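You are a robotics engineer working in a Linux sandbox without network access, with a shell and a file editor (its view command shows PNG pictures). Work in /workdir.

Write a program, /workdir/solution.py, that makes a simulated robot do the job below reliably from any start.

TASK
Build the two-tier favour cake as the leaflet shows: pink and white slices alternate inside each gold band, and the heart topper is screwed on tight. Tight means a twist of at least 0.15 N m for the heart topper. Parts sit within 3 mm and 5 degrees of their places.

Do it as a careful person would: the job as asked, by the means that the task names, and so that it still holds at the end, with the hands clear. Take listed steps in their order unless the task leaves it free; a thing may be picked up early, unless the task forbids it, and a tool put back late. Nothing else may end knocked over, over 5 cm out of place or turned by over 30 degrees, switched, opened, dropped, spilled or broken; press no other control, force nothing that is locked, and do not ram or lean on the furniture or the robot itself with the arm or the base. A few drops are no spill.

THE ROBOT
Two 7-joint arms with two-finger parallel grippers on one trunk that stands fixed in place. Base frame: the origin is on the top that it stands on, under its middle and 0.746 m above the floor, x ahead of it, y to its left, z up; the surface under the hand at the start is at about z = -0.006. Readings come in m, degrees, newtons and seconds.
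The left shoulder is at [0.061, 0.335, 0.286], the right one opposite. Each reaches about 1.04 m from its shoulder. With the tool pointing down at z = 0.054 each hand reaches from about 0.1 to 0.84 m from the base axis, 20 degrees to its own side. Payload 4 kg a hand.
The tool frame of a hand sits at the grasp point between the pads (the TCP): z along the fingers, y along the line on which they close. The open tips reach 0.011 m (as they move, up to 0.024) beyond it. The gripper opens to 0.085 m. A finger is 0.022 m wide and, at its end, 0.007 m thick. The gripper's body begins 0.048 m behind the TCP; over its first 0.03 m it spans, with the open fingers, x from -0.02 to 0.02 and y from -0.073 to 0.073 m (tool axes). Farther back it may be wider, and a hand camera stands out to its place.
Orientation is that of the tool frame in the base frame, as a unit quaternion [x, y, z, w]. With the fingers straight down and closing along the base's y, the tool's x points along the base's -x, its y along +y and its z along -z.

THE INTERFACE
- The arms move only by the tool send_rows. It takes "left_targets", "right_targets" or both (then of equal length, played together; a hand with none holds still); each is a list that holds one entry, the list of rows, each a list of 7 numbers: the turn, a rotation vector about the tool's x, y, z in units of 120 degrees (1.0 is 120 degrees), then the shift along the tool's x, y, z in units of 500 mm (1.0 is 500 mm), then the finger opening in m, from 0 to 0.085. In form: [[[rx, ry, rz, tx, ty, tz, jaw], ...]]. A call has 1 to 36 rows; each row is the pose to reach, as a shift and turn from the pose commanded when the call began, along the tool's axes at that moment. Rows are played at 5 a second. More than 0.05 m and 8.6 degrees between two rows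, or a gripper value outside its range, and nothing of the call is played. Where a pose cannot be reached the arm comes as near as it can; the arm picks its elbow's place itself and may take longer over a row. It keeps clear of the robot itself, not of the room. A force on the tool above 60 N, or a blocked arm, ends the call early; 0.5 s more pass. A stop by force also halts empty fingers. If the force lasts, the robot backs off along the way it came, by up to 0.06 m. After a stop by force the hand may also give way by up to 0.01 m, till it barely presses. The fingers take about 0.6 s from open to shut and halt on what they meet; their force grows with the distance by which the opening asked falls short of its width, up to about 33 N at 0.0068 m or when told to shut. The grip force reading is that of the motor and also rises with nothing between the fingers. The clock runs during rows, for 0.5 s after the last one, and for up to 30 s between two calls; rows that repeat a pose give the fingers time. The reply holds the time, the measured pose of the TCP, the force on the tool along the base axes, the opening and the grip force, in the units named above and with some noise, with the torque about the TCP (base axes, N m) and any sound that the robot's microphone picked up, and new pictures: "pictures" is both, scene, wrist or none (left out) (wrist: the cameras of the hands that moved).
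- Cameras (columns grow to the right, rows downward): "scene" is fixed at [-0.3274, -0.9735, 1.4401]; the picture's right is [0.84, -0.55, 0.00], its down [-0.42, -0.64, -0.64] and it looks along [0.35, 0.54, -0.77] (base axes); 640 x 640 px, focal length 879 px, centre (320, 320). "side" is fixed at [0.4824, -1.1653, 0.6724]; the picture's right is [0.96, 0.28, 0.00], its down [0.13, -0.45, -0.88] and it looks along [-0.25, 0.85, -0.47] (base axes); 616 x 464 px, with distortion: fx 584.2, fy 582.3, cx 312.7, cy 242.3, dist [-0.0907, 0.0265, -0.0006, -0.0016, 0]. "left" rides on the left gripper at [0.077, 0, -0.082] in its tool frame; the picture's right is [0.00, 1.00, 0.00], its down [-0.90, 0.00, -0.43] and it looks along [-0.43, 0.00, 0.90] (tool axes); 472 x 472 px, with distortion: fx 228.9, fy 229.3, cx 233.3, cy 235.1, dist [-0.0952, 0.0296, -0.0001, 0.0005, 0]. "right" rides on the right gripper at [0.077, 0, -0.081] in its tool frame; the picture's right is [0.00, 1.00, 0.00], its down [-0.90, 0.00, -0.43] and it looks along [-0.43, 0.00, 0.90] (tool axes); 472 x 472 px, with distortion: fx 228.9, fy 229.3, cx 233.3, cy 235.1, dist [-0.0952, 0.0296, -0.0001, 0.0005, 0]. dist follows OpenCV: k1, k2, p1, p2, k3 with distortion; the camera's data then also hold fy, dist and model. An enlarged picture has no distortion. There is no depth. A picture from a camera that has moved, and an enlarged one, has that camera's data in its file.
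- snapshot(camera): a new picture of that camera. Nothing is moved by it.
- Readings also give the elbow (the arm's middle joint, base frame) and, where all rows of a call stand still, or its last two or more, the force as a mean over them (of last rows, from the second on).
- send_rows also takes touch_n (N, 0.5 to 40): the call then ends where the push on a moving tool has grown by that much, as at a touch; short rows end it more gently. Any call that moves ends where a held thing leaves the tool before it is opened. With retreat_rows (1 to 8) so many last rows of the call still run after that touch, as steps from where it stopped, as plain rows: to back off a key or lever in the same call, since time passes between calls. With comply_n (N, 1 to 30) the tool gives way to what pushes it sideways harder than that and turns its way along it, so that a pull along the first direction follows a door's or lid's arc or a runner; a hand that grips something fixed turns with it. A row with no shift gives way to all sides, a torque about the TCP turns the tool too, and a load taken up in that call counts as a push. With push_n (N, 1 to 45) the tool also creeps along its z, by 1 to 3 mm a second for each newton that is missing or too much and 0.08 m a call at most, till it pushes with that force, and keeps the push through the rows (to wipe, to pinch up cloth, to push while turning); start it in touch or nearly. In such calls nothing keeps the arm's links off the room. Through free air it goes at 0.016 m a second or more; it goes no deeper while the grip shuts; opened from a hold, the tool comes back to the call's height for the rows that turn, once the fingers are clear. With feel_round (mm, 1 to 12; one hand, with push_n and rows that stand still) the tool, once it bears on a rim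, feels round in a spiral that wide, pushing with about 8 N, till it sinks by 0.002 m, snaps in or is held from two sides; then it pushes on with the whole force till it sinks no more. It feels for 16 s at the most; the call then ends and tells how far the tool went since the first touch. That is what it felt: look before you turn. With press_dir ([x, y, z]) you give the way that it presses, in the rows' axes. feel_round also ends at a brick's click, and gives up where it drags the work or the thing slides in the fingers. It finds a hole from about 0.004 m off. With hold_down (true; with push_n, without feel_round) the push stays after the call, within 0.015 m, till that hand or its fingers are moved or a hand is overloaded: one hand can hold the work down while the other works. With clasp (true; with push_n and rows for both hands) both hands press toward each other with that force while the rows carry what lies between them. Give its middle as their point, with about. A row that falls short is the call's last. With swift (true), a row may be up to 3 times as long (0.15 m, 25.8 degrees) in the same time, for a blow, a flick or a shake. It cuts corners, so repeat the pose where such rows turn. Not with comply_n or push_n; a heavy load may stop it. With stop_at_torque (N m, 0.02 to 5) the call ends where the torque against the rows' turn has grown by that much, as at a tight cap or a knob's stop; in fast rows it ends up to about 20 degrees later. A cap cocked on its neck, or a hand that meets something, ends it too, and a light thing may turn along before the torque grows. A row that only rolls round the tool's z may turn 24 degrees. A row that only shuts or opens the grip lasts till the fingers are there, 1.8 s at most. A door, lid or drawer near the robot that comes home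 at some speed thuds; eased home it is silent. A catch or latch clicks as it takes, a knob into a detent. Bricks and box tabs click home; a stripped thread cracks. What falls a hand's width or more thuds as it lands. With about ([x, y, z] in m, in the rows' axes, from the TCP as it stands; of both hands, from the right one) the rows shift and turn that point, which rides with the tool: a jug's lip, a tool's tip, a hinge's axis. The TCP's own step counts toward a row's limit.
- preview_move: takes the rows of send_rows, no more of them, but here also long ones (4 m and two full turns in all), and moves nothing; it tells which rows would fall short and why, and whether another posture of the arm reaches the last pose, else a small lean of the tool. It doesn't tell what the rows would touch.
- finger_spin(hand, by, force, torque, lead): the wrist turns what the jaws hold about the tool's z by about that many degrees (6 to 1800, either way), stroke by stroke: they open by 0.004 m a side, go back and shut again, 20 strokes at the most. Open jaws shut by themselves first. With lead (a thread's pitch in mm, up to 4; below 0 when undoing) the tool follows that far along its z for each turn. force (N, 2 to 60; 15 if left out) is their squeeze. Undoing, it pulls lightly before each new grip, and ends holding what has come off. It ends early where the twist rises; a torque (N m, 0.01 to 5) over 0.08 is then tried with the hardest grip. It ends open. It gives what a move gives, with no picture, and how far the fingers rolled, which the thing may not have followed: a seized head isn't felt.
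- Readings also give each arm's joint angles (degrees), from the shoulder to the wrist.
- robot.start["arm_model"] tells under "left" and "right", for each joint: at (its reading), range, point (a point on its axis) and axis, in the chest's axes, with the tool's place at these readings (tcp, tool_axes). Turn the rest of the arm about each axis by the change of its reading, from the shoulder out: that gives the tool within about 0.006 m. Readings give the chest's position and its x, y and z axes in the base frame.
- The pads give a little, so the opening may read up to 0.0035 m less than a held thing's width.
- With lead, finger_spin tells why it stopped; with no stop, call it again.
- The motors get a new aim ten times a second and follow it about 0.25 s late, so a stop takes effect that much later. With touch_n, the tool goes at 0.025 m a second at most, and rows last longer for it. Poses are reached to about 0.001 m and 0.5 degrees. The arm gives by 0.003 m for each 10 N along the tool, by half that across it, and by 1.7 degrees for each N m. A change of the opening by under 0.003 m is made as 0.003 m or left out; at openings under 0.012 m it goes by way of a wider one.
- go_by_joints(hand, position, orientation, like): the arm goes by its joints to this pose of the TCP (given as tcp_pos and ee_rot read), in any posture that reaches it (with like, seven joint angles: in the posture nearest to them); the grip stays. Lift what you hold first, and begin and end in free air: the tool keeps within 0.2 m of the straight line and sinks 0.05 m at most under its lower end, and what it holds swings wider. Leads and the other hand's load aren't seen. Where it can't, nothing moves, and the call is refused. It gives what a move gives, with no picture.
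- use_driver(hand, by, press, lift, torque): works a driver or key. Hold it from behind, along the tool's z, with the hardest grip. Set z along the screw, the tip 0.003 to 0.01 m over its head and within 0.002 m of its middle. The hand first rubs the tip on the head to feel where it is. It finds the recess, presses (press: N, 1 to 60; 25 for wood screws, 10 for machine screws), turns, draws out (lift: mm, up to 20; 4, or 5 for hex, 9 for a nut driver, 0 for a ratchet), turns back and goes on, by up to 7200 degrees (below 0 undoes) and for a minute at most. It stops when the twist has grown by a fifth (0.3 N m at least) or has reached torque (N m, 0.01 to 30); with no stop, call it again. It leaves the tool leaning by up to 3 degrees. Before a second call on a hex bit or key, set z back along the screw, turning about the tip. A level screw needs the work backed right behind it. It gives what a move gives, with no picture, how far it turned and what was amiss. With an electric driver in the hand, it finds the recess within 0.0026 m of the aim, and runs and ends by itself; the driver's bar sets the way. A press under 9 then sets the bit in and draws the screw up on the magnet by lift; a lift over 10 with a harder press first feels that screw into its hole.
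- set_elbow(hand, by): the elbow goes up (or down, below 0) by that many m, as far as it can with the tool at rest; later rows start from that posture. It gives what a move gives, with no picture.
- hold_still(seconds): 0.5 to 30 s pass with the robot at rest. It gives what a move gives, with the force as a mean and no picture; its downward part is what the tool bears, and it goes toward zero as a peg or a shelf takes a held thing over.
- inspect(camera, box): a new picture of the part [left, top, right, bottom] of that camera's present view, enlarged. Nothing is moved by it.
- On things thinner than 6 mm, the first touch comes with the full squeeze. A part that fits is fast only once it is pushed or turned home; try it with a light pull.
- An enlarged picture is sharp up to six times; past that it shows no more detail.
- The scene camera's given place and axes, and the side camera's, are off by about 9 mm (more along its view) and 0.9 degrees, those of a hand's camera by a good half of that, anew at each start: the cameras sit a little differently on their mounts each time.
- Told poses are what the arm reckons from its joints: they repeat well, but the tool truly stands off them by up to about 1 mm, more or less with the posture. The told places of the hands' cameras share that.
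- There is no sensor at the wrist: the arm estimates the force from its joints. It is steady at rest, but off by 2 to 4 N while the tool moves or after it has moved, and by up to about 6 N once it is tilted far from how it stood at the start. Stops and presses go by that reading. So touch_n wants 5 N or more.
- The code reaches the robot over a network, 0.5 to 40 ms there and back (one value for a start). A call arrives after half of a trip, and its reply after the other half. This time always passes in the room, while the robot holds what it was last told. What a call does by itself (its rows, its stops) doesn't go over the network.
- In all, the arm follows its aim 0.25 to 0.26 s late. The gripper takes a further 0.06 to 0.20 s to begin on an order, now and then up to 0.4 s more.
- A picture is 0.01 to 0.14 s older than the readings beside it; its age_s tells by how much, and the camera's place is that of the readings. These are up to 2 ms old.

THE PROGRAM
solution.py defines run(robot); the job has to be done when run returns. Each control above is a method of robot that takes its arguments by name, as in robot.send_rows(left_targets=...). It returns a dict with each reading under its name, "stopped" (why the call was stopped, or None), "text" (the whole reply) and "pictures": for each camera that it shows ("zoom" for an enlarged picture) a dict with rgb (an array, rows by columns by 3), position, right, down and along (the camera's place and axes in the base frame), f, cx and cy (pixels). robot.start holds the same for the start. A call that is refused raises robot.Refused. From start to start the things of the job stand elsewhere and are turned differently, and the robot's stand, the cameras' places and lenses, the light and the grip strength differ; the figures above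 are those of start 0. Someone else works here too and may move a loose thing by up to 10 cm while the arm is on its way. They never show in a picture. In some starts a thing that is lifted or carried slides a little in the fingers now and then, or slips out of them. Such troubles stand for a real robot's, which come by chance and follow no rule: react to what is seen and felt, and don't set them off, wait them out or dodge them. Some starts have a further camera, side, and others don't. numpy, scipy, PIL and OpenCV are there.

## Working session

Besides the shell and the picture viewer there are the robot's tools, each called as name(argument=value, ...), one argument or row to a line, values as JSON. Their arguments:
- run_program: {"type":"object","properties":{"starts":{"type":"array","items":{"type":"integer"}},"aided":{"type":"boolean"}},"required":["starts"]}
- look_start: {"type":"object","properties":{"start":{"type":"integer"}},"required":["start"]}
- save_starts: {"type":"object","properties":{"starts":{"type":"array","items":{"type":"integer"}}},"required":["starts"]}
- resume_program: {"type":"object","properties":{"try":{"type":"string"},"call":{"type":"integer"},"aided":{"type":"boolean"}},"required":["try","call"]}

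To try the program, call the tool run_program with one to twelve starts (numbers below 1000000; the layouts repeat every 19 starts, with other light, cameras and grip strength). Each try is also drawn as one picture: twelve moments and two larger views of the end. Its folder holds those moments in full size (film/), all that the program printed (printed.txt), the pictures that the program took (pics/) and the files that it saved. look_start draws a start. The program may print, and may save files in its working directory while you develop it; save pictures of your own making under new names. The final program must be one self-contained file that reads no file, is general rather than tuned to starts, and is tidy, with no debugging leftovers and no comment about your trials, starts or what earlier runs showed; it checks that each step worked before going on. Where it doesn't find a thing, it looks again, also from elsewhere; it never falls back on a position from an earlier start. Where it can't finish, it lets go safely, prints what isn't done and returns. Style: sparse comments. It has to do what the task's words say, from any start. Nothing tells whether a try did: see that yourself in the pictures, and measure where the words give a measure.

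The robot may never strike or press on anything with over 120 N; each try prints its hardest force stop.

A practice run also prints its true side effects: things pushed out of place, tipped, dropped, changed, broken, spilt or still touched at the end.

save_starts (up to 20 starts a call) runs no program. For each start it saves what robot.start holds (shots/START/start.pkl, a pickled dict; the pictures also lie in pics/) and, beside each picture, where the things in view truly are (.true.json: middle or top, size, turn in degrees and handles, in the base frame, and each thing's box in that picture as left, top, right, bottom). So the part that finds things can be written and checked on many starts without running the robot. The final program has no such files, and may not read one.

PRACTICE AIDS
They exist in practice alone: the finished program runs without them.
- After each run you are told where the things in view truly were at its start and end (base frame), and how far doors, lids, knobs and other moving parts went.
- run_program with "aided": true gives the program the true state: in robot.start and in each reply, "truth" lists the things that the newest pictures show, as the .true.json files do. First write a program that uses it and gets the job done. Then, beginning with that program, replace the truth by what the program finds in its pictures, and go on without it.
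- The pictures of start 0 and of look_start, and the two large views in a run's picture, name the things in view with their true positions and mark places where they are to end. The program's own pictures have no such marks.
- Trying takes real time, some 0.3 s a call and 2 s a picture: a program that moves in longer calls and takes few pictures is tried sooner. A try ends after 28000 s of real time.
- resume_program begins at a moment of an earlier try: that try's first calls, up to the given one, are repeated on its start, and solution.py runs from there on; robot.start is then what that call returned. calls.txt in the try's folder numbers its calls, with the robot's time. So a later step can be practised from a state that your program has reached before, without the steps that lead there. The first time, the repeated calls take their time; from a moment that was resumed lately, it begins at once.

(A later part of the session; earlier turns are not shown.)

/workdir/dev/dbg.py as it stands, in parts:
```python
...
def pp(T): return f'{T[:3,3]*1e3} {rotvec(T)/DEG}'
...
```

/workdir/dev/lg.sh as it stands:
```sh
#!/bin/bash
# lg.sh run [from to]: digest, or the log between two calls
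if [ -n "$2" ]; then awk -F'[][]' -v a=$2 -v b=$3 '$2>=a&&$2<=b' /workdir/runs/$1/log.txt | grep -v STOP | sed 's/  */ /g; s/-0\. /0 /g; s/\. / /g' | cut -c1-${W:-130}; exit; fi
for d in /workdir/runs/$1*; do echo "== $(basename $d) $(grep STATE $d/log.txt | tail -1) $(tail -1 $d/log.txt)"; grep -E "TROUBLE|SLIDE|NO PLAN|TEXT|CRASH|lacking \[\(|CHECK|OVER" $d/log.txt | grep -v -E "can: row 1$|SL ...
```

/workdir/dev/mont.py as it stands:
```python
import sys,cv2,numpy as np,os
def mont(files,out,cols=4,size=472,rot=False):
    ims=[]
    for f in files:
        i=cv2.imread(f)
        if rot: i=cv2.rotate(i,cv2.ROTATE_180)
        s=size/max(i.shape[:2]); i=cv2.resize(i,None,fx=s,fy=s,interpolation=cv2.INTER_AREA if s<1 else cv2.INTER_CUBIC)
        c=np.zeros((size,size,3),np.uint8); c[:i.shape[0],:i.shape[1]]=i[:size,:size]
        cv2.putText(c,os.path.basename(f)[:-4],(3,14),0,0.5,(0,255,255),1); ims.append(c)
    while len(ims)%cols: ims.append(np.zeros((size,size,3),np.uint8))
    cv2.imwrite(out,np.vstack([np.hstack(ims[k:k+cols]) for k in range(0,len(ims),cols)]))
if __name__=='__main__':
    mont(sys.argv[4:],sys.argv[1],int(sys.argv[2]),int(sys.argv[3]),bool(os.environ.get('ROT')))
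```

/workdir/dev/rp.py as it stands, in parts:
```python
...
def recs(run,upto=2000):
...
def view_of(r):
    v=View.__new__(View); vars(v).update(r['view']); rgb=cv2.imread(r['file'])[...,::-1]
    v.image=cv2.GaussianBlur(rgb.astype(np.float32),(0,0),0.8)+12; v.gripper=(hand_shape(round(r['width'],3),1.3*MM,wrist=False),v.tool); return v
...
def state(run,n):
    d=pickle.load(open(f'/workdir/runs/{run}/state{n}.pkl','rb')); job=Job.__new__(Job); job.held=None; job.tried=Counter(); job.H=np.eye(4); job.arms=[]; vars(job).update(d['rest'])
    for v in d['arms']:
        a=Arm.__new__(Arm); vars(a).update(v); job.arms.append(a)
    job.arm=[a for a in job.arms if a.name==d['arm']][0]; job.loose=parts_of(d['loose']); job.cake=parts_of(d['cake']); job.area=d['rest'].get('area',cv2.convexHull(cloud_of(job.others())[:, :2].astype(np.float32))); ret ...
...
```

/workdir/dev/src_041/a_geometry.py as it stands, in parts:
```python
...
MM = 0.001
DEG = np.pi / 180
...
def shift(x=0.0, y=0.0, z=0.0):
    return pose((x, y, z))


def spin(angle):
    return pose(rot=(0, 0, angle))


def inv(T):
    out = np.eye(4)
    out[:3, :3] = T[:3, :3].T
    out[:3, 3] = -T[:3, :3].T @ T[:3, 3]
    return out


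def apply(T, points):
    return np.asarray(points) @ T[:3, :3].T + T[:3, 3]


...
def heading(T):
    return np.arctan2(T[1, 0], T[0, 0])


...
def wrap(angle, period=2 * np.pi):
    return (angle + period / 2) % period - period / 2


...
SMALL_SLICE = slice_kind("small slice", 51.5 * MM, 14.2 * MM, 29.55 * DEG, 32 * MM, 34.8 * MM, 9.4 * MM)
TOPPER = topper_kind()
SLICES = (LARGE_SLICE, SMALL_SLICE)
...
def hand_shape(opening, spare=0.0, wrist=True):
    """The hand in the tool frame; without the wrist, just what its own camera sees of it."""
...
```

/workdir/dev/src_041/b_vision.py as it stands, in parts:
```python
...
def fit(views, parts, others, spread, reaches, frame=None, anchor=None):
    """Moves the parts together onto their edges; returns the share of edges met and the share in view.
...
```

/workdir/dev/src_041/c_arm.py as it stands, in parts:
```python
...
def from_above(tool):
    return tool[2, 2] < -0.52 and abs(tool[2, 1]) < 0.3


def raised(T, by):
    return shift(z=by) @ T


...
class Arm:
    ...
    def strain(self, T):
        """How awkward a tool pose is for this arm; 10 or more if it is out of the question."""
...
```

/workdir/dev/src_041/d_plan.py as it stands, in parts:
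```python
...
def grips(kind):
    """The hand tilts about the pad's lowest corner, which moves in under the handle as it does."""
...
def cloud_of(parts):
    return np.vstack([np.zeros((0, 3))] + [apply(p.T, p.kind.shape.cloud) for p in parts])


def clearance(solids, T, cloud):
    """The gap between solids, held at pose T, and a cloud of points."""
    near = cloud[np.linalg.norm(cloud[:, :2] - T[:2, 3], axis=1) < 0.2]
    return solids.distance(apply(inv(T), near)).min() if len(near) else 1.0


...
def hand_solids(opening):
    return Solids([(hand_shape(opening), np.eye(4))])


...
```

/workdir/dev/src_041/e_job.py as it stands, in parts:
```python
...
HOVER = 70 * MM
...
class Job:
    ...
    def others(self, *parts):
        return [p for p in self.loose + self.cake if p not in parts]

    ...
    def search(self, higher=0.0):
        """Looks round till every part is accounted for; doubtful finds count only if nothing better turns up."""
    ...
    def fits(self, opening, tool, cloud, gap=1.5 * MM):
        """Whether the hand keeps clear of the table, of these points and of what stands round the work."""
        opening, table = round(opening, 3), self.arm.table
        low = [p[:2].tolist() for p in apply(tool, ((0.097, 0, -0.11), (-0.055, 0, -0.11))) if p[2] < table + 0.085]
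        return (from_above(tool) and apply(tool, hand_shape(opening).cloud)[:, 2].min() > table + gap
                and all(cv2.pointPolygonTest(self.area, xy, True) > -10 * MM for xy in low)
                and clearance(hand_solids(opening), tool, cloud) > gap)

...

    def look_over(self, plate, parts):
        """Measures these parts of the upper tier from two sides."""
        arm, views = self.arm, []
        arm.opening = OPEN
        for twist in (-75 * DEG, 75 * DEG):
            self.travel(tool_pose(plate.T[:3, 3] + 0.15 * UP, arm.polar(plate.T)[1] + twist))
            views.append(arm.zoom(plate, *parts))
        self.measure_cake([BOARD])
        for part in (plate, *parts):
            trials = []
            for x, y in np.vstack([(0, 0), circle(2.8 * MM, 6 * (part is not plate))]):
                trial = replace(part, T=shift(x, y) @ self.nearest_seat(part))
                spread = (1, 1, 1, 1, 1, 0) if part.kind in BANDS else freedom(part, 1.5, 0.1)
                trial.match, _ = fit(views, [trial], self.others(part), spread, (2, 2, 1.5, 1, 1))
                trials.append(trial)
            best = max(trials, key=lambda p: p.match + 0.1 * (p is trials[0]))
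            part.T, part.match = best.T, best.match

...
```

```bash
cd /workdir/dev; sed -n 260,433p src/b_vision.py; python mont.py /tmp/m.png 2 420 ../runs/041_start46/dbg/003_451.jpg ../runs/041_start46/dbg/004_453.jpg
```

```text
        return False
    if small.kind in BANDS:
        return a.kind is b.kind or large.kind not in BANDS and 10 * MM < apart(a.T, b.T) < large.kind.radius
    if large.kind in BANDS and apart(a.T, b.T) + 0.6 * small.kind.radius < large.kind.radius:
        return False
    return apart(a.T, b.T) < large.kind.radius + 0.3 * small.kind.radius


def detect(view, table, kinds=KINDS, known=(), rise=0.7, least=0.7, hints=()):
    """The upright parts that the view shows on the table, beside the known ones."""
    table_shade = table_colour(view, table)
    known, found = list(known), []
    for kind in kinds:
        for T in [*hints, *guesses(view, kind, table, table_shade)]:
            part = Part(kind, T)
            part.colour = "gold" if kind in BANDS else colour_of(view, part, table_shade)
            if not part.colour or any(overlap(part, p) for p in known):
                continue
            part.match, shown = fit([view], [part], known, freedom(part, 4, rise, 15), (5, 4, 3, 2.5, 2, 1.5))
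            part.colour = colour_of(view, part, table_shade)
            if part.colour and part.match > least and shown > 0.55 and abs(part.T[2, 3] - table) < 3 * rise * MM + 2 * MM:
                found.append(part)
    kept = []
    for part in sorted(found, key=lambda p: -p.match - 2 * p.kind.radius):
        if not any(overlap(part, p) for p in kept):
            kept.append(part)
    return kept


def tinted(colour, c):
    """How well colours, in log units against the table's, suit a part of that colour; 1 or more is well."""
    red, green, blue = np.moveaxis(c, -1, 0)
    if colour == "white":
        return np.minimum(red, blue) / 0.08
    return np.minimum((red - green) / 0.2, (blue - green) / 0.03) if colour == "pink" else (red - blue) / 0.45


def detect_lying(view, table, kind, colour, known, area):
    """The best fits of a toppled part within that area, beside the known ones."""
    table_shade, solids, rests = table_colour(view, table), view.solids(known), ways_to_lie(kind)
    log = np.log(view.image)
    gx, gy = np.gradient(log, axis=1), np.gradient(log, axis=0)
    slopes = np.array([np.linalg.norm(gx * np.cos(a) + gy * np.sin(a), axis=2) for a in np.arange(8) * np.pi / 8])
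    edgy = np.clip((slopes - np.roll(slopes, 4, 0)) / 0.04, 0, 1) * (slopes > 0.88 * slopes.max(0))
    edgy = ndimage.gaussian_filter(ndimage.maximum_filter(edgy, (1, 3, 3)), (0, 0.8, 0.8))
    edgy -= 0.5 * edgy.mean(0)

    spots = at_height(np.mgrid[0:0.62:0.003, -0.7:0.7:0.003].reshape(2, -1).T, table + 15 * MM)
    spots = spots[view.within(view.project(spots), 10) & (np.linalg.norm(spots - view.eye, axis=1) < 1.6 * view.eye[2])]
    u, v = np.round(view.project(spots)).astype(int).T
    spots = spots[ndimage.maximum_filter(tinted(colour, log - table_shade), 5)[v, u] > 1]
    spots = spots[np.array([cv2.pointPolygonTest(area, xy, True) > -0.08 for xy in spots[:, :2].tolist()], bool)]
    tiles, trials = spots[:, :2] // 0.045 @ (100, 1), []
    for tile in (spots[tiles == number] for number in np.unique(tiles)):
        tile, scored = tile[view.sees(tile, solids)], []
        for rest, turn in product(rests if len(tile) > 8 else (), np.arange(36) * 10 * DEG):
            T = shift(*tile[:, :2].mean(0), table) @ spin(turn) @ rest
            points, tangents, _ = kind.shape.outline(apply(inv(T), view.eye))
            uv = view.project(apply(T, points))
            du, dv = (view.project(apply(T, points + 1e-4 * tangents)) - uv).T
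            facing = np.round(np.arctan2(-du, dv) * 8 / np.pi).astype(int) % 8
            moves = view.project(tile) - view.project(tile.mean(0)[None])
            u, v = np.moveaxis(np.clip(np.round(uv + moves[:, None]), 0, view.size - 1).astype(int), -1, 0)
            scores = edgy[facing, v, u].mean(1)
            scored.append((scores.max(), shift(*tile[scores.argmax()] - tile.mean(0)) @ T))
        trials += sorted(scored, key=lambda s: -s[0])[:6]
    found = []
    for _, T in sorted(trials, key=lambda s: -s[0])[:24]:
        part = Part(kind, T, colour)
        part.match, shown = fit([view], [part], known, freedom(part, 4, 1, 15), (5, 4, 3, 2.5, 2, 1.5))
        cloud = apply(part.T, kind.shape.cloud)
        suits = tinted(colour, view.colours((cloud + cloud.mean(0)) / 2) - table_shade) > 1
        if part.match > 0.68 and shown > 0.5 and suits.mean() > 0.4 and not any(overlap(part, p) for p in known):
            found.append(part)
    return sorted(found, key=lambda p: -p.match)[:3]


def detect_leaning(view, table, kind, colour, known):
    """The best fits of a band or plate that rests with one side on something."""
    table_shade, found = table_colour(view, table), []
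    for tilt in (6 * DEG, 14 * DEG):
        middles = guesses(view, kind, table + kind.radius * np.sin(tilt), table_shade)
        for T, turn in product(middles, np.arange(8) * 45 * DEG):
            part = Part(kind, T @ spin(turn) @ pose(rot=(tilt, 0, 0)), colour)
            part.match, shown = fit([view], [part], known, (6, 6, 3, 4, 4, 0), (9, 7, 5, 4, 3, 2.5, 2, 1.5))
            if part.match > 0.75 and shown > 0.55 and colour_of(view, part, table_shade):
                found.append(part)
    return sorted(found, key=lambda p: -p.match)[:2]


def agreed_parts(views, table):
    """What several views show alike, once the camera's unknown offset across the tool is taken out."""
    seen = [(v.tool[:2, :2], p) for v in views for p in detect(v, table, rise=6, least=0.55)]
    if not seen:
        return [], np.zeros(3)
    turns, xy = np.array([t for t, _ in seen]), np.array([p.T[:2, 3] for _, p in seen])
    alike = np.array([[str(p) == str(q) for _, q in seen] for _, p in seen])

    def closeness(offset):
        moved = xy + turns @ offset
        return alike * np.exp(-((moved - moved[:, None]) ** 2).sum(2) / (9 * MM) ** 2)

    offset = max(np.mgrid[-24:25, -24:25].reshape(2, -1).T * MM, key=lambda o: closeness(o).sum())
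    near, parts = closeness(offset), []
    for i in np.argsort(-near.sum(1)):
        part = seen[i][1]
        part.T[:2, 3] = near[i] @ (xy + turns @ offset) / near[i].sum()
        if near[i].sum() > 1.3 and not any(overlap(part, p) for p in parts):
            parts.append(part)
    return parts, np.r_[offset, 0]


def adjust(views, mount, table, ahead):
    """The camera's true seat on its hand, the table's height and the parts on it, and how well they agree."""
    views = [copy(view) for view in views]
    for view in views:
        view.aim(mount @ shift(z=ahead))
    parts, offset = agreed_parts(views, table)
    first_part, first_view = 7, 7 + 3 * len(parts)
    spread = np.r_[[6 * MM] * 3, [0.6 * DEG] * 3, 10 * MM, np.tile([20 * MM, 20 * MM, 20 * DEG], len(parts)),
                   np.tile([0.35 * MM] * 3 + [0.05 * DEG] * 3, len(views))]
    x = np.r_[offset @ mount[:3, :3] + (0, 0, ahead), 0, 0, 0, table, np.zeros(len(spread) - 7)]
    mean = np.r_[np.zeros(6), x[6:]]
    before, tools = [shift(*p.T[:2, 3]) @ spin(heading(p.T)) for p in parts], [v.tool for v in views]
    for reach in (10, 10, 8, 8, 6, 5, 4, 3, 2.5, 2, 2, 1.5, 1.5, 1.5):
        for part, T, (dx, dy, turn) in zip(parts, before, x[first_part:first_view].reshape(-1, 3)):
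            part.T = shift(dx, dy, x[6]) @ T @ spin(turn)
        H, g, hits = np.diag(spread ** -2.0), (mean - x) / spread ** 2, []
        for i, (view, slack) in enumerate(zip(views, x[first_view:].reshape(-1, 6))):
            view.tool = tools[i] @ pose(slack[:3], slack[3:])
            view.aim(mount @ pose(x[:3], x[3:6]))
            solids = view.solids(parts)
            for j, part in enumerate(parts):
                edges = Edges(view, part, solids, reach * MM)
                points, rate, error = edges.equations(part.T)
                J, k, n = np.zeros((len(points), len(x))), first_part + 3 * j, first_view + 6 * i
                J[:, :6] = -motion_rows(points, rate, view.T)
                J[:, [k, k + 1, 6, k + 2]] = motion_rows(points, rate, shift(*part.T[:3, 3]))[:, [0, 1, 2, 5]]
                J[:, n:n + 6] = -motion_rows(points, rate, view.tool)
                H += J.T @ (J * edges.weight[:, None])
                g += J.T @ (edges.weight * error)
                hits += list(edges.hit[edges.sort == TOP])
        x += np.linalg.solve(H, g)
    return pose(x[:3], x[3:6]), x[6], parts, sum(hits) / max(len(hits), 500)


def calibrate(views, mount, table):
    """The best adjustment, begun with the camera at different places along its view."""
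    trials = []
    for ahead in (0, 18 * MM, -18 * MM):
        trials.append(adjust(views, mount, table, ahead))
        if trials[-1][-1] > 0.85:
            break
    return max(trials, key=lambda trial: trial[-1])


SLIDES = [pose((x * MM, 0, z * MM), (0, pitch * DEG, roll * DEG))
          for (x, z), pitch, roll in product(((0, 0), (4, 0), (-4, 0), (0, 4), (0, -4)), (0, -6, 6), (0, -7, 7))]


def fit_held(view, part, others):
    """The part as it sits in the hand; it counts as having slid only if that explains the view clearly better."""
    def merit(p):
        merits = Edges(view, p, view.solids(others + [p]), 1 * MM).merit
        return merits.sum() / max(len(merits), 15)

    still = replace(part, in_hand=True)
    still.match, _ = fit([view], [still], others, (0.4, 0.4, 0.3, 0.1, 0.15, 0.4), (2.5, 2, 1.5, 1, 1), view.tool)
    slides = SLIDES if part.kind in SLICES else SLIDES[::3]
    trials = [replace(still, T=view.tool @ slide @ inv(view.tool) @ part.T) for slide in slides]
    for trial in trials:
        fit([view], [trial], others, (1, 0.3, 1, 0.2, 1.5, 3), (6, 5, 4, 3), view.tool)
        trial.match, _ = fit([view], [trial], others, (1, 0.3, 1, 0.2, 1, 3), (3, 2.5, 2, 1.5, 1, 1), view.tool, part.T)
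    return max(trials + [still], key=lambda p: merit(p) + 0.06 * (p is still))
```

View /tmp/m.png

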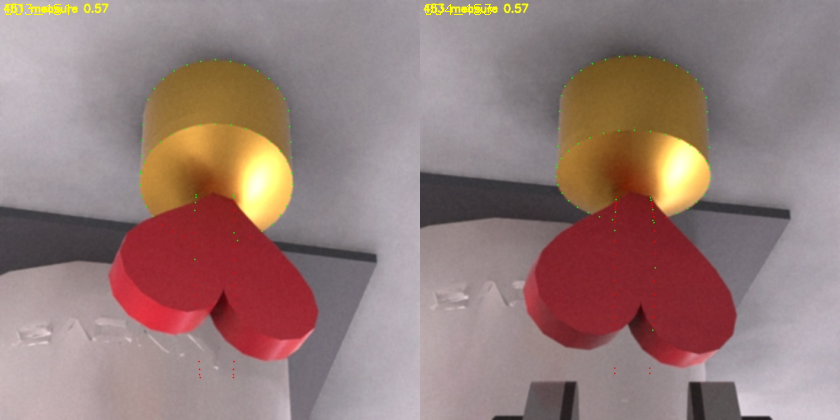

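```bash
cd /workdir/dev; grep -h " measure " ../runs/041_*/log.txt | awk '{for(i=1;i<=NF;i++) if($i=="m") print $(i+1)}' | sort -n | awk '{a[int($1*20)/20]++} END{for(k in a) print k,a[k]}' | sort -n; grep " measure " ../runs/041_*/log.txt | awk '{for(i=1;i<=NF;i++) if($i=="m" && $(i+1)<0.75) print}' | grep -v "start46.*topper" | sed 's/  */ /g; s/..\/runs\///; s/.log.txt//' | cut -c1-150; W=150 ./lg.sh 041_start42 325 375 | head -60
```

```text
0 3
0.4 1
0.5 2
0.55 8
0.6 1
0.7 1
0.75 8
0.8 10
0.85 35
0.9 140
0.95 523
1 86
041_start39:[111] measure pink large slice at [157.1 187.8 -5.8] d [0.2 0. 0. ] [ 0. -0. 0.1] m 0.00 s 0.84
041_start40:[61] measure white long pillar at [253.7 28.7 14. ] d [-0.3 -0.4 0.4] [ 0. -0. 0.] m 0.71 s 0.75
041_start40:[234] measure white large slice at [413. 384.3 -3. ] d [ 0.1 0.4 -0.6] [ 0. -0. 0.6] m 0.04 s 0.87
041_start41:[90] measure white large slice at [325.5 220.2 -8.8] d [-0.3 0.3 0.1] [-0. -0. 0.5] m 0.00 s 0.85
041_start42:[346] measure pink small slice at [ 211.9 -136.4 84.5] d [-0.8 0.9 -0.5] [-0. 0. 2.5] m 0.41 s 0.61
041_start42:[348] measure pink small slice at [ 214.3 -131.9 88.9] d [2. 4.1 3.8] [ 0. 0. -1.] m 0.60 s 0.54
[326] measure pink small slice at [ 326.1 -401.3 -5.8] d [-0.3 0.6 -1.6] [0 0 -0.3] m 1.00 s 0.92
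[328] measure pink small slice at [ 326.2 -401.6 -5.4] d [ 0 -0.3 0.3] [0 0 -0.1] m 0.94 s 0.92
[329] guarded False err [ 1 0.3 -0.1] [2.3 2.3 1.9]
[330] jaws 0.0 15.8 28.9 [2.4 2.3 2.2]
[332] held pink small slice d [-0.3 0.7 0 ] [0 -0.1 -0.5] m 0.87 s 0.86 
[334] held pink small slice d [ 0.2 0 -0.2] [0.2 0.1 0 ] m 0.77 s 0.86 
[335] place_cake white cake board at [ 229.2 -106.4 -4.7] d [ 0.3 -1.5 -0.5] [ 0 0 -0.] m 0.87 s 0.39
[335] measure_cake white tier plate at [ 229.4 -106.4 77.1] d [-0.1 0.1 -0.1] [0 0 0.] m 0.85 s 0.45
[335] measure_cake gold small band at [ 229.7 -106.3 82 ] d [-0.2 -0.1 -0.1] [0 0 0.] m 1.00 s 0.85
[337] guarded False err [-0.6 -0.2 0.3] [0.3 2.3 1.1]
[338] guarded False err [1 0.5 0.1] [0.2 3 1.2]
[339] jaws 20.5 20.9 0.0 [0.1 3 0.6]
[342] measure pink small slice at [ 212.7 -137.3 85.1] d [ 0.8 -0.4 -0.2] [ 0 0 -3.7] m 0.97 s 0.88
[342] CHECK seated pink small slice [0 0.9 -0.2] [0 0 -3.7]
[342] STATE 342 7 14
[342] CHECK seated pink small slice [0 0.9 -0.2] [0 0 -3.7]
[343] PLAN pink small slice right from [ 212.7 -137.3] to [ 211.9 -136.8 85.3] -120 facing 180 tilt -18 cost 1.0
[346] measure pink small slice at [ 211.9 -136.4 84.5] d [-0.8 0.9 -0.5] [0 0 2.5] m 0.41 s 0.61
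[348] measure pink small slice at [ 214.3 -131.9 88.9] d [2 4.1 3.8] [ 0 0 -1.] m 0.60 s 0.54
[348] TROUBLE the pink small slice is not where it was
[349] jaws 27.7 27.7 0.1 [0.8 1.1 0.9]
[361] TEXT right hand out of reach, approached as far as the arm can: row 1
[361] elbow [ 55 -17 40 120 11 73 -30.] [ 41 -14 30 120 7 72 -24.]
```

```bash
cd /workdir/dev; ls ../runs/041_start42/dbg | tr '\n' ' '; tail -8 ../runs/041_start42/log.txt | cut -c1-200; python mont.py /tmp/m.png 2 520 ../runs/041_start42/dbg/*_346.jpg ../runs/041_start42/dbg/*_348.jpg
```

```text
001_224.jpg 002_263.jpg 003_265.jpg 004_266.jpg 005_268.jpg 006_311.jpg 007_346.jpg 008_348.jpg 009_554.jpg 010_589.jpg 011_614.jpg 012_658.jpg 013_666.jpg [702]   elbow [ 67. -20.  46. 120.  15.  74. -37.] [ 35. -13.  25. 120.   6.  72. -22.]
[710] TEXT right hand out of reach, approached as far as the arm can: row 1
[710]   elbow [-20.  21. -46.  95.   9.  77. 137.] [-14.  19. -37.  96.   5.  77. 141.]
[718] TROUBLE no small slice is in sight
[718] TROUBLE no small slice is in sight
[719]   jaws 90.3 85.3 0.1 [ 1.5 -0.5  0.1]
[721] END
[721] real 1659 cpu 216
```

View /tmp/m.png

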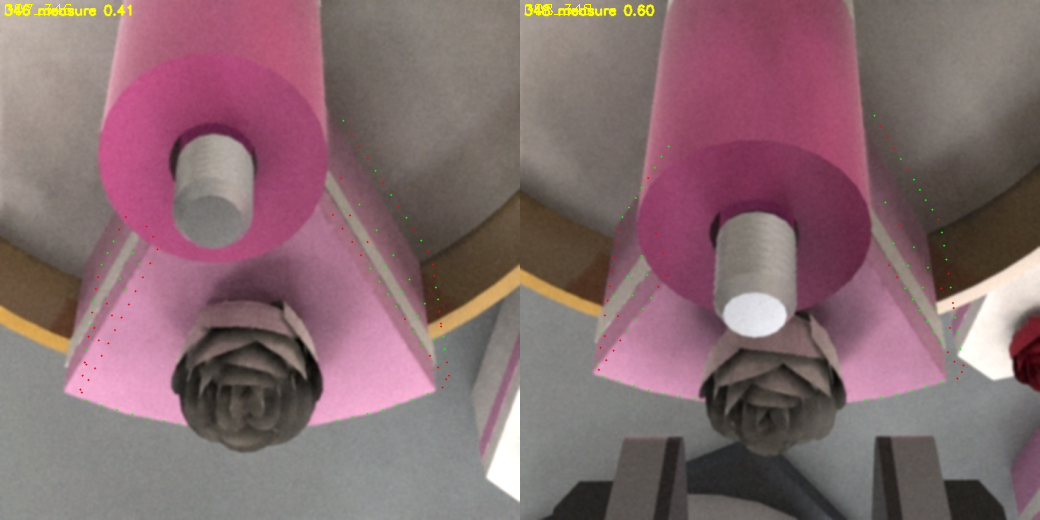

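```bash
cd /workdir/dev; python - <<'E'
import glob,re
for d in sorted(glob.glob('../runs/041_*')):
    o=[];fr=[]
    for l in open(d+'/log.txt'):
        m=re.search(r'twist (\d+) (\w+) tw (\S+) M (\S+) F .* w (\S+)',l)
        if m:
            a,s,tw,M,w=m.groups()
            if int(a)>2 and s=='False': fr.append(float(M))
            elif int(a)>2: o.append(f'\n    STOP{a} {tw}:')
            else: o.append(f'{M}({w})')
    if fr: print(d[-2:],'free',fr,'mean %.2f'%(sum(fr)/len(fr)),*o)
E
ls ../runs/041_start48/film; ls ../runs/041_start48/pics | tail -3; tail -3 ../runs/041_start48/calls.txt; sed -n 1,60p dbg.py
```

```text
36 free [0.06, 0.02, -0.01, 0.17, 0.06, 0.05] mean 0.06 
    STOP241 -73.9: 0.14(5.9) 0.31(5.9) 0.32(6.4) 0.24(6.4) 
    STOP42 -88.1: 0.26(5.9) 0.58(6.4) 0.62(6.4) 0.64(6.4)
38 free [0.13, 0.09, 0.12, 0.05, -0.05, 0.1] mean 0.07 
    STOP241 -83.9: 0.15(6.1) 0.42(6.4) 0.37(6.4) 0.30(6.4) 
    STOP32 -98.4: 0.26(6.1) 0.61(6.4) 0.79(6.4) 0.64(6.7)
39 free [0.12, 0.22, 0.22, 0.06, 0.17, 0.15] mean 0.16 
    STOP180 2.4: 0.26(5.9) 0.24(5.9) 0.17(5.9) 0.14(5.9) 
    STOP240 -84.6: 0.45(5.9) 0.77(6.4) 0.77(6.4) 0.85(6.4)
40 free [0.06, 0.09, 0.03, 0.04, 0.05, 0.09] mean 0.06 
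    STOP180 -1.0: 0.17(6.0) 0.16(6.0) 0.16(6.0) 0.15(6.0) 
    STOP240 -47.0: 0.13(6.0) 0.13(6.0) 0.12(6.0) 0.23(6.0) 
    STOP68 -69.0: 0.31(6.0) 0.31(6.0) 0.38(6.4) 0.57(6.4)
41 free [0.11, 0.18, 0.17, 0.1, 0.12, 0.15] mean 0.14 
    STOP240 -73.9: 0.12(6.0) 0.10(6.0) 0.19(6.0) 0.11(6.0) 
    STOP42 -93.7: 0.22(6.0) 0.43(6.0) 0.50(6.0) 0.63(6.0)
44 free [0.1, -0.03, 0.03, 0.15, 0.17, 0.06] mean 0.08 
    STOP241 -87.0: 0.24(6.0) 0.52(6.5) 0.57(6.5) 0.48(6.5)
45 free [0.14, 0.07, 0.0, -0.08, -0.13, -0.15] mean -0.02 
    STOP240 -57.5: 0.07(6.1) 0.23(6.1) 0.40(6.5) 0.24(6.5)
46 free [-0.05, -0.07, -0.12, -0.08, -0.17, -0.08] mean -0.10 
    STOP240 -65.7: -0.07(5.9) 0.12(5.9) 0.12(5.9) 0.15(6.2) 
    STOP50 -75.3: 0.07(5.9) 0.38(6.2) 0.42(6.2) 0.42(6.2)
47 free [0.03, -0.01, 0.06, 0.08, -0.11, -0.03] mean 0.00 
    STOP241 -71.4: 0.15(5.9) 0.35(6.5) 0.46(6.5) 0.49(6.7)
48 free [0.15, 0.16, 0.18, 0.03, 0.19, 0.06] mean 0.13 
    STOP240 -74.3: 0.45(6.1) 0.46(6.1) 0.40(6.1) 0.46(6.5) 
    STOP41 -98.9: 0.43(6.5) 0.60(6.8) 0.68(7.2) 0.54(7.6)
00_0s.png
01_28s.png
02_98s.png
03_136s.png
04_169s.png
05_211s.png
06_305s.png
07_377s.png
08_477s.png
09_593s.png
10_815s.png
11_945s.png
590_zoom.png
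591_zoom.json
591_zoom.png
542 937.1 s inspect
543 937.1 s inspect
544 944.7 s send_rows
import pickle as _pk, os as _os, time as _tm
_T0=_tm.time(); _MAX=[1100,5400]
class _Limit(BaseException): pass
np.set_printoptions(precision=1,suppress=True,linewidth=200)
_LOG=open('log.txt','w'); _N=[0,0]; _JL=open('joints.txt','w')
_T0=_os.stat('log.txt').st_mtime
def say(*a): print(f'[{_N[0]}]',*a,file=_LOG,flush=True)
def pp(T): return f'{T[:3,3]*1e3} {rotvec(T)/DEG}'
def draw(view,parts,others=(),scale=1.5):
    im=view.image-12; im=np.clip(im[...,::-1]*min(1.6,240/np.percentile(im,99)),0,255).astype(np.uint8); im=cv2.resize(im,None,fx=scale,fy=scale,interpolation=cv2.INTER_CUBIC)
    so=view.solids(list(parts)+list(others))
    for p in parts:
        e=Edges(view,p,so,0.001)
        if not len(e.local): continue
        for q,h in zip((view.project(apply(p.T,e.local))+0.5)*scale-0.5,e.hit): cv2.circle(im,tuple(np.round(q).astype(int)),1,(0,255,0) if h else (0,0,255),-1)
    return im
def show(view,parts,tag,others=()):
    _os.makedirs('dbg',exist_ok=True); im=draw(view,parts,others); cv2.putText(im,f'{_N[0]} {tag}',(5,20),0,.6,(0,255,255),2); _N[1]+=1
    cv2.imwrite(f'dbg/{_N[1]:03d}_{_N[0]:03d}.jpg',im)
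class Spy:
    def __init__(s,r): s.r=r; s.start=r.start; s.Refused=r.Refused
    def __getattr__(s,k):
        def call(**kw):
            if _N[0]>_MAX[0] or _os.stat('log.txt').st_mtime-_T0>_MAX[1]: raise _Limit()
            _N[0]+=1
            try: rep=getattr(s.r,k)(**kw)
            except s.Refused as e: say('TEXT refused',k,e); raise
            if k=='preview_move' and 'short' in rep['text']: say('preview',rep['text'][:300].replace('\n',' '))
            if k=='send_rows': h='left' if 'left_targets' in kw else 'right'; print(_N[0],h,rep[h+'_tcp_pos'],rep[h+'_joint angles'],file=_JL,flush=True)
            if rep.get('stopped'): say('STOP',rep['stopped'][:150])
            for l in rep['text'].split('\n'):
                if any(w in l for w in('sound','heard','out of reach','microphone')) and k!='preview_move': say('TEXT',l[:200])
            return rep
        return call
```

```bash
cd /workdir/dev; cat > t.py <<'E'
exec(open('rp.py').read())
for n in sys.argv[1:]:
    R=list(recs(f'041_start{n}'))
    i=[k for k,r in enumerate(R) if r['who']=='look_over']
    j=[k for k,r in enumerate(R) if r['who']=='place_cake']
    # the last place_cake with a topper among the hiding parts
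    j=[k for k in j if any(p.kind is TOPPER and p.T[2,3]>0.12 and p.T[2,3]<0.15 for p in R[k]['others'])]
    if not j: continue
    r=R[j[0]]; v=view_of(r); allp=r['parts']+r['others']; board=r['parts'][0]
    for kind in SLICES:
        out=[]
        for a in np.arange(-20,21,5):
            C=shift(*board.T[:3,3]); M=C@spin(a*DEG)@inv(C)
            ps=[replace(p,T=M@p.T) for p in allp if p.kind is kind]; ot=[replace(p,T=M@p.T) for p in allp if p.kind is not kind]
            p0=[p for p in allp if p.kind is kind][0]
            m,s=fit([v],ps,ot,(1,1,.1,0,0,3),(3,2,1.5,1,1),C)
            out.append((round(m,2),round(s,2),round(wrap(heading(ps[0].T)-heading(p0.T))/DEG,1)))
        print(n,r['n'],kind.name,[tuple(map(float,o)) for o in sorted(out)[::-1][:4]])
E
OMP_NUM_THREADS=1 python t.py 36 38 39 40 41 > a.txt & OMP_NUM_THREADS=1 python t.py 44 45 46 47 48 > b.txt; wait; cat a.txt b.txt; grep -m1 OVER ../runs/041_*/log.txt | sed 's/..\/runs\/041_//; s/.log.txt//' | cut -c1-200
```

```text
36 549 large slice [(0.79, 0.23, 3.9), (0.49, 0.23, 1.7), (0.47, 0.23, -4.8), (0.44, 0.23, -9.5)]
36 549 small slice [(0.89, 0.67, 3.7), (0.61, 0.66, 2.1), (0.47, 0.64, 8.5), (0.45, 0.67, -19.9)]
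38 532 large slice [(0.66, 0.23, 1.6), (0.54, 0.23, 20.2), (0.54, 0.23, 3.7), (0.54, 0.23, -4.4)]
38 532 small slice [(0.56, 0.71, 0.5), (0.45, 0.71, 3.2), (0.43, 0.69, -15.4), (0.42, 0.67, -20.1)]
39 578 large slice [(0.87, 0.23, 0.6), (0.56, 0.23, 19.6), (0.55, 0.23, 15.1), (0.54, 0.23, 9.5)]
39 578 small slice [(0.91, 0.65, 0.3), (0.53, 0.65, 3.2), (0.51, 0.64, 19.9), (0.48, 0.68, -15.2)]
40 560 large slice [(0.88, 0.23, 0.9), (0.5, 0.25, -4.9), (0.5, 0.24, 9.2), (0.5, 0.24, -10.0)]
40 560 small slice [(0.79, 0.64, 0.2), (0.59, 0.6, 2.9), (0.52, 0.61, 19.8), (0.5, 0.65, -3.5)]
41 561 large slice [(0.83, 0.23, 0.9), (0.51, 0.24, -15.8), (0.5, 0.24, 15.0), (0.5, 0.24, 9.7)]
41 561 small slice [(0.63, 0.68, 0.1), (0.48, 0.68, 1.9), (0.36, 0.67, -15.9), (0.32, 0.67, -20.5)]
44 562 large slice [(0.84, 0.23, 2.2), (0.52, 0.23, -4.7), (0.5, 0.24, -9.5), (0.5, 0.24, -14.8)]
44 562 small slice [(0.92, 0.67, 2.0), (0.57, 0.68, 3.9), (0.48, 0.68, 20.5), (0.46, 0.68, 15.4)]
45 548 large slice [(0.89, 0.23, 1.1), (0.59, 0.23, 15.3), (0.58, 0.24, 9.8), (0.58, 0.23, 19.9)]
45 548 small slice [(0.86, 0.66, 1.1), (0.58, 0.65, 3.2), (0.45, 0.67, -4.6), (0.43, 0.64, 19.9)]
46 596 large slice [(0.68, 0.24, 1.6), (0.67, 0.24, 2.9), (0.61, 0.24, 19.8), (0.61, 0.24, -20.0)]
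46 596 small slice [(0.91, 0.7, 2.0), (0.9, 0.7, 2.2), (0.43, 0.71, -9.9), (0.43, 0.71, -14.9)]
47 532 large slice [(0.97, 0.23, 0.9), (0.61, 0.22, 5.2), (0.6, 0.23, -4.8), (0.58, 0.22, 10.2)]
47 532 small slice [(0.89, 0.67, 0.7), (0.55, 0.66, 3.4), (0.5, 0.71, -4.2), (0.49, 0.72, -19.9)]
48 543 large slice [(0.89, 0.24, -16.1), (0.61, 0.24, 5.6), (0.59, 0.24, 15.4), (0.58, 0.24, 0.5)]
48 543 small slice [(0.93, 0.67, -16.8), (0.88, 0.66, -17.0), (0.47, 0.64, 4.9), (0.44, 0.66, 0.1)]
start36:[549] OVER 0.3/-0.1/0.0 m0.76 | 0.3/-0.7/0.9 m0.90 | 1.9/-0.3/4.1 m0.87 | 0.8/-0.2/0.6 m0.68 | 2.4/-0.2/3.1 m0.79 | 0.7/-0.1/-0.5 m0.50 | 3.0/-0.3/4.0 m0.88 | 0.9/-0.2/1.7 m0.50
start38:[532] OVER 1.2/-0.1/0.0 m0.75 | 0.3/-0.2/0.1 m0.91 | 1.9/-0.0/0.9 m0.78 | 2.1/0.1/1.4 m0.90 | 1.9/0.1/2.0 m0.91 | 0.5/0.1/1.2 m0.94 | 1.1/0.2/1.6 m0.97 | 1.2/0.1/1.4 m0.98
start39:[578] OVER 0.3/-0.1/0.0 m0.72 | 0.8/-0.3/0.1 m0.85 | 1.0/0.1/0.5 m0.92 | 0.8/0.0/0.0 m0.95 | 0.4/0.1/0.1 m0.88 | 0.5/0.0/-0.6 m0.95 | 0.7/0.0/0.6 m0.97 | 0.1/0.0/0.6 m0.91
start40:[560] OVER 0.5/-0.0/0.0 m0.79 | 1.6/-0.3/1.3 m0.86 | 0.5/-0.1/0.8 m0.83 | 0.3/-0.1/0.2 m0.90 | 0.5/-0.1/0.3 m0.94 | 0.4/-0.1/0.3 m0.88 | 0.9/-0.1/-0.2 m0.98 | 0.4/-0.1/0.3 m0.99
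start41:[561] OVER 0.8/-0.0/0.0 m0.57 | 0.2/-1.6/2.2 m0.74 | 2.0/0.0/-0.2 m0.65 | 0.9/0.0/0.9 m0.66 | 0.7/-0.2/0.8 m0.64 | 0.1/-0.0/0.1 m0.65 | 0.6/-0.1/0.3 m0.77 | 0.4/-0.0/0.4 m0.59
start44:[562] OVER 0.7/-0.0/0.0 m0.76 | 0.6/-0.2/0.2 m0.87 | 0.4/0.2/2.2 m0.97 | 2.0/0.2/2.2 m0.90 | 1.0/0.1/1.8 m0.92 | 1.0/0.3/1.9 m0.95 | 1.2/0.2/2.4 m0.93 | 1.4/0.1/2.1 m0.91
start45:[548] OVER 0.8/-0.1/0.0 m0.79 | 0.7/0.2/0.1 m0.88 | 1.1/0.2/1.0 m0.93 | 1.8/0.1/1.2 m0.85 | 0.9/0.2/1.0 m0.96 | 1.7/0.2/1.0 m0.94 | 0.9/0.2/1.2 m0.91 | 0.9/0.2/0.7 m0.92
start46:[596] OVER 0.6/-0.1/0.0 m0.76 | 0.5/-1.7/1.2 m0.84 | 1.5/-0.2/2.4 m0.94 | 2.8/-0.3/2.1 m0.86 | 1.4/-0.1/0.5 m0.49 | 0.6/-0.3/2.5 m0.81 | 2.0/-0.3/2.0 m0.91 | 1.6/-0.3/1.9 m0.92
start47:[532] OVER 0.5/-0.0/0.0 m0.85 | 0.7/0.0/0.5 m0.93 | 1.0/0.1/1.0 m0.95 | 1.0/0.1/0.7 m0.98 | 1.2/0.1/0.7 m0.94 | 2.5/0.2/0.7 m0.92 | 0.5/0.0/1.3 m0.91 | 0.7/0.0/0.5 m0.88
start48:[543] OVER 0.6/-0.1/0.0 m0.74 | 0.2/-1.8/2.8 m0.71 | 0.8/-0.1/-0.9 m0.55 | 1.6/-0.0/0.7 m0.50 | 0.4/-0.0/0.6 m0.41 | 0.9/-0.1/1.1 m0.41 | 1.0/-0.0/-0.2 m0.34 | 3.2/-0.0/-1.9 m0.48
```

```bash
cd /workdir/dev; W=150 ./lg.sh 041_start43 415 480 | grep -v -E "guarded|jaws|measure|place_cake" | head -40; ls ../runs/041_start43/state*; ls ../runs/041_start43/film
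```

```text
[421] held white small slice d [ 0.1 -0.8 0.1] [ 0 -0.1 0 ] m 0.87 s 0.66 
[423] held white small slice d [ 0.1 0 -0.1] [ 0 -0.1 0.3] m 0.93 s 0.67 
[431] seated white small slice [ 0.3 -0.2 0 ] [0 0 -0.1]
[431] STATE 431 3 18
[431] NO PLAN pink small slice [155.9 -56.1]
[431] NO PLAN pink small slice [155.9 -56.1]
[431] TROUBLE the pink small slice cannot be reached
[436] PLAN pink small slice right from [ 255.1 -238.2] to [314.2 -92.9 82.7] 0 facing 0 tilt -27 cost 1.2
[445] held pink small slice d [-0.6 0.1 0.7] [ 0 -0.2 0.1] m 0.95 s 0.76 
[447] held pink small slice d [0 0 -0.] [ 0 0.1 -0.1] m 0.90 s 0.76 
[455] seated pink small slice [ 1.3 0.4 0 ] [0 0 0.]
[455] STATE 455 2 19
[455] NO PLAN pink small slice [155.9 -56.1]
[455] NO PLAN pink small slice [155.9 -56.1]
[455] TROUBLE the pink small slice cannot be reached
[462] strays pink small slice at [ 610.6 -234.8 7.1] d [ 1.2 -0.6 -2.1] [-0.1 0.3 -1.5] m 0.45 s 0.91
[463] strays pink small slice at [ 609.9 -235.2 7.8] d [ 1 -0.3 -1.6] [-0.9 1.8 -0.7] m 0.42 s 0.92
[463] CHECK stray pink small slice [ 610.6 -234.8 7.1] [ -9.4 -105 -89.1] 0.45
[463] CHECK stray pink small slice [ 609.9 -235.2 7.8] [ -12.1 -103.2 -89.6] 0.42
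[466] strays pink small slice at [155.8 -56.2 9.5] d [-0.6 -0.1 -0.5] [-0.3 0.3 -0.2] m 0.94 s 0.94
[467] strays pink small slice at [155.8 -56.2 9.5] d [-0.5 -0.1 -0.6] [-0.2 0.4 -0.1] m 0.94 s 0.94
[468] strays pink small slice at [155.4 -56.1 8.8] d [-0.8 -0.4 -1.4] [-0.9 0 -0.4] m 0.54 s 0.92
[468] CHECK stray pink small slice [155.8 -56.2 9.5] [-94.7 11.7 -57.7] 0.94
[468] CHECK stray pink small slice [155.8 -56.2 9.5] [-94.7 11.7 -57.6] 0.94
[468] CHECK stray pink small slice [155.4 -56.1 8.8] [ 70.1 97.9 119 ] 0.54
[468] NO PLAN pink small slice [155.8 -56.2]
[468] NO PLAN pink small slice [155.8 -56.2]
[468] TROUBLE the pink small slice cannot be reached
[477] strays pink small slice at [155.9 -56.3 9.5] d [-0.3 -0.1 -0.4] [ 0.2 0.5 -0.1] m 0.93 s 0.94
[478] strays pink small slice at [155.8 -56.3 9.4] d [-0.3 -0.2 -0.5] [0.3 0.6 0 ] m 0.94 s 0.94
[479] strays pink small slice at [155.4 -56.1 8.8] d [-0.4 -0.2 -1.1] [-0.3 -0.1 -0.2] m 0.52 s 0.93
[479] CHECK stray pink small slice [155.9 -56.3 9.5] [-94.6 11.7 -57.7] 0.93
[479] CHECK stray pink small slice [155.8 -56.3 9.4] [-94.6 11.6 -57.7] 0.94
[479] CHECK stray pink small slice [155.4 -56.1 8.8] [ 69.1 97.7 118.3] 0.52
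[479] NO PLAN pink small slice [155.8 -56.3]
[479] NO PLAN pink small slice [155.8 -56.3]
[479] TROUBLE the pink small slice cannot be reached
../runs/041_start43/state101.pkl
../runs/041_start43/state122.pkl
../runs/041_start43/state143.pkl
../runs/041_start43/state166.pkl
../runs/041_start43/state187.pkl
../runs/041_start43/state208.pkl
../runs/041_start43/state230.pkl
../runs/041_start43/state251.pkl
../runs/041_start43/state276.pkl
../runs/041_start43/state300.pkl
../runs/041_start43/state321.pkl
../runs/041_start43/state35.pkl
../runs/041_start43/state366.pkl
../runs/041_start43/state389.pkl
../runs/041_start43/state411.pkl
../runs/041_start43/state431.pkl
../runs/041_start43/state455.pkl
../runs/041_start43/state60.pkl
../runs/041_start43/state81.pkl
00_0s.png
01_27s.png
02_102s.png
03_139s.png
04_175s.png
05_250s.png
06_316s.png
07_433s.png
08_538s.png
09_668s.png
10_935s.png
11_1028s.png
```

```bash
cd /workdir/dev; python - <<'E'
import cv2
a=cv2.imread('../runs/041_start43/film/11_1028s.png'); print(a.shape)
E
cat > t.py <<'E'
exec(open('rp.py').read())
job=state('041_start43',455); part=[p for p in job.loose if p.kind is SMALL_SLICE][0]
print(pp(part.T),'axis z',part.T[:3,2],'x',part.T[:3,0], 'board',job.cake[0].T[:3,3]*1e3)
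cloud=cloud_of(job.others(part))
for g in grips(SMALL_SLICE):
    tool=part.T@g.G
    if from_above(tool):
        op=round(g.width+11*MM,3)
        low=apply(tool, hand_shape(op).cloud)[:, 2].min()-job.arm.table
        print('facing',round(heading(g.G)/DEG),'tilt',round(g.tilt/DEG),'zdown %.2f'%tool[2,2],'low %.1f'%(low*1e3),'clear %.1f'%(clearance(hand_solids(op),tool,cloud)*1e3),job.fits(op,tool,cloud),[round(max(a.strain(raised(tool,z)) for z in (0,HOVER)),1) for a in job.arms], tool[:3,3]*1e3)
E
python t.py; grep -n "def hand_shape" -A22 src/a_geometry.py; grep -n "def ways_to_lie" -B14 -A14 src/a_geometry.py
```

```text
(400, 640, 3)
[155.9 -56.1   9.5] [-94.6  11.7 -57.6] axis z [ 0.7  0.7 -0. ] x [ 0.6 -0.6  0.5] board [277.9 -91.5  -7.5]
facing 113 tilt 36 zdown -0.58 low -7.7 clear -16.6 False [np.float64(0.0), np.float64(0.0)] [197.8 -11.3  18.7]
facing 113 tilt 45 zdown -0.70 low 1.0 clear -14.5 False [np.float64(0.0), np.float64(0.0)] [196.7 -11.9  21. ]
facing 113 tilt 54 zdown -0.80 low 1.8 clear -7.0 False [np.float64(0.0), np.float64(0.0)] [195.3 -13.   23. ]
facing 113 tilt 72 zdown -0.94 low 4.4 clear -9.7 False [np.float64(0.0), np.float64(0.0)] [191.3 -16.5  25.9]
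facing 113 tilt 90 zdown -0.99 low 7.6 clear -7.4 False [np.float64(0.0), np.float64(0.0)] [186.3 -21.5  26.9]
facing 135 tilt 36 zdown -0.57 low -10.6 clear -18.9 False [np.float64(0.7), np.float64(0.0)] [200.4 -13.8  18.5]
facing 135 tilt 45 zdown -0.68 low -1.2 clear -18.9 False [np.float64(0.3), np.float64(0.0)] [200.  -15.1  20.7]
facing 135 tilt 54 zdown -0.78 low -0.4 clear -16.2 False [np.float64(0.1), np.float64(0.0)] [199.1 -16.7  22.6]
facing 135 tilt 72 zdown -0.92 low 2.1 clear -20.0 False [np.float64(0.0), np.float64(0.0)] [195.9 -21.   25.5]
facing 135 tilt 90 zdown -0.97 low 5.2 clear -17.6 False [np.float64(0.0), np.float64(0.0)] [191.2 -26.3  26.4]
facing -67 tilt -36 zdown -0.58 low 0.5 clear -16.6 False [np.float64(0.0), np.float64(2.9)] [197.8 -11.3  18.7]
facing -67 tilt -45 zdown -0.70 low 1.0 clear -14.5 False [np.float64(0.0), np.float64(3.4)] [196.7 -11.9  21. ]
facing -67 tilt -54 zdown -0.80 low 1.8 clear -7.0 False [np.float64(0.0), np.float64(3.9)] [195.3 -13.   23. ]
facing -67 tilt -72 zdown -0.94 low 4.4 clear -9.7 False [np.float64(0.0), np.float64(4.5)] [191.3 -16.5  25.9]
facing -67 tilt -90 zdown -0.99 low 7.6 clear -7.4 False [np.float64(0.0), np.float64(5.0)] [186.3 -21.5  26.9]
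facing -45 tilt -36 zdown -0.57 low -1.7 clear -18.9 False [np.float64(0.0), np.float64(12.1)] [200.4 -13.8  18.5]
facing -45 tilt -45 zdown -0.68 low -1.2 clear -18.9 False [np.float64(0.0), np.float64(10.1)] [200.  -15.1  20.7]
facing -45 tilt -54 zdown -0.78 low -0.4 clear -16.2 False [np.float64(0.0), np.float64(8.7)] [199.1 -16.7  22.6]
facing -45 tilt -72 zdown -0.92 low 2.1 clear -20.0 False [np.float64(0.0), np.float64(6.8)] [195.9 -21.   25.5]
facing -45 tilt -90 zdown -0.97 low 5.2 clear -17.6 False [np.float64(0.0), np.float64(5.3)] [191.2 -26.3  26.4]
300:def hand_shape(opening, spare=0.0, wrist=True):
301-    """The hand in the tool frame; without the wrist, just what its own camera sees of it."""
302-    shape, tip, y = Shape(), tip_reach(opening) / MM, opening / MM / 2
303-    boxes = [((-20, 20), (-40, 40), (-80, -48))]
304-    for s in (-1, 1):
305-        boxes += [((-11, 11), (s * y, s * (y + 7.2)), (tip - 40, tip)),
306-                  ((-11, 11), (s * y, s * (y + 14.5)), (tip - 40, tip - 6.5)),
307-                  ((-14, 14), (s * min(y, 20), s * (y + 30)), (tip - 52, tip - 35)),
308-                  ((-20, 20), (s * min(y, 20), s * min(y + 53, 76)), (-80, tip - 50))]
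309-    if wrist:
310-        boxes += [((-55, 97), (-28, 28), (-115, -82)), ((-40, 40), (-42, 42), (-115, -80)),
311-                  ((-55, 85), (-56, 56), (-330, -115))]
312-    for box in boxes:
313-        shape.box(*(np.sort(box) * MM + (-spare, spare)))
314-    return shape
272-    def lies(self):
273-        return lean(self.T) > 30 * DEG
274-
275-    def leans(self):
276-        return lean(self.T) > 3 * DEG
277-
278-
279-def resting(kind, down):
280-    """The pose, about the origin, in which a part lies on the table with that direction of its own pointing down."""
281-    T = pose(rot=Rotation.align_vectors([-UP], [unit(np.array(down, float))])[0].as_rotvec())
282-    cloud = apply(T, kind.shape.cloud)
283-    return shift(*-cloud[:, :2].mean(0), -cloud[:, 2].min()) @ T
284-
285-
286:def ways_to_lie(kind):
287-    if kind in SLICES:
288-        return [resting(kind, down) for down in (*kind.shape.blocks[0][[0, 7], :3], (1, 0, 0))]
289-    if kind is TOPPER:
290-        return [resting(kind, (np.sin(roll * DEG), np.cos(roll * DEG), tip))
291-                for roll, tip in ((0, 0), (0, 0.3), (22, 0.1), (-22, 0.1), (45, 0), (-45, 0), (75, -0.1), (-75, -0.1))]
292-    return [resting(kind, (1, 0, 0))] if kind in PILLARS else []
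293-
294-
295-def tip_reach(opening):
296-    return np.sqrt((57.1 * MM) ** 2 - (opening / 2 - 5 * MM) ** 2) - 32.4 * MM
297-
298-
299-@cache
300-def hand_shape(opening, spare=0.0, wrist=True):
```

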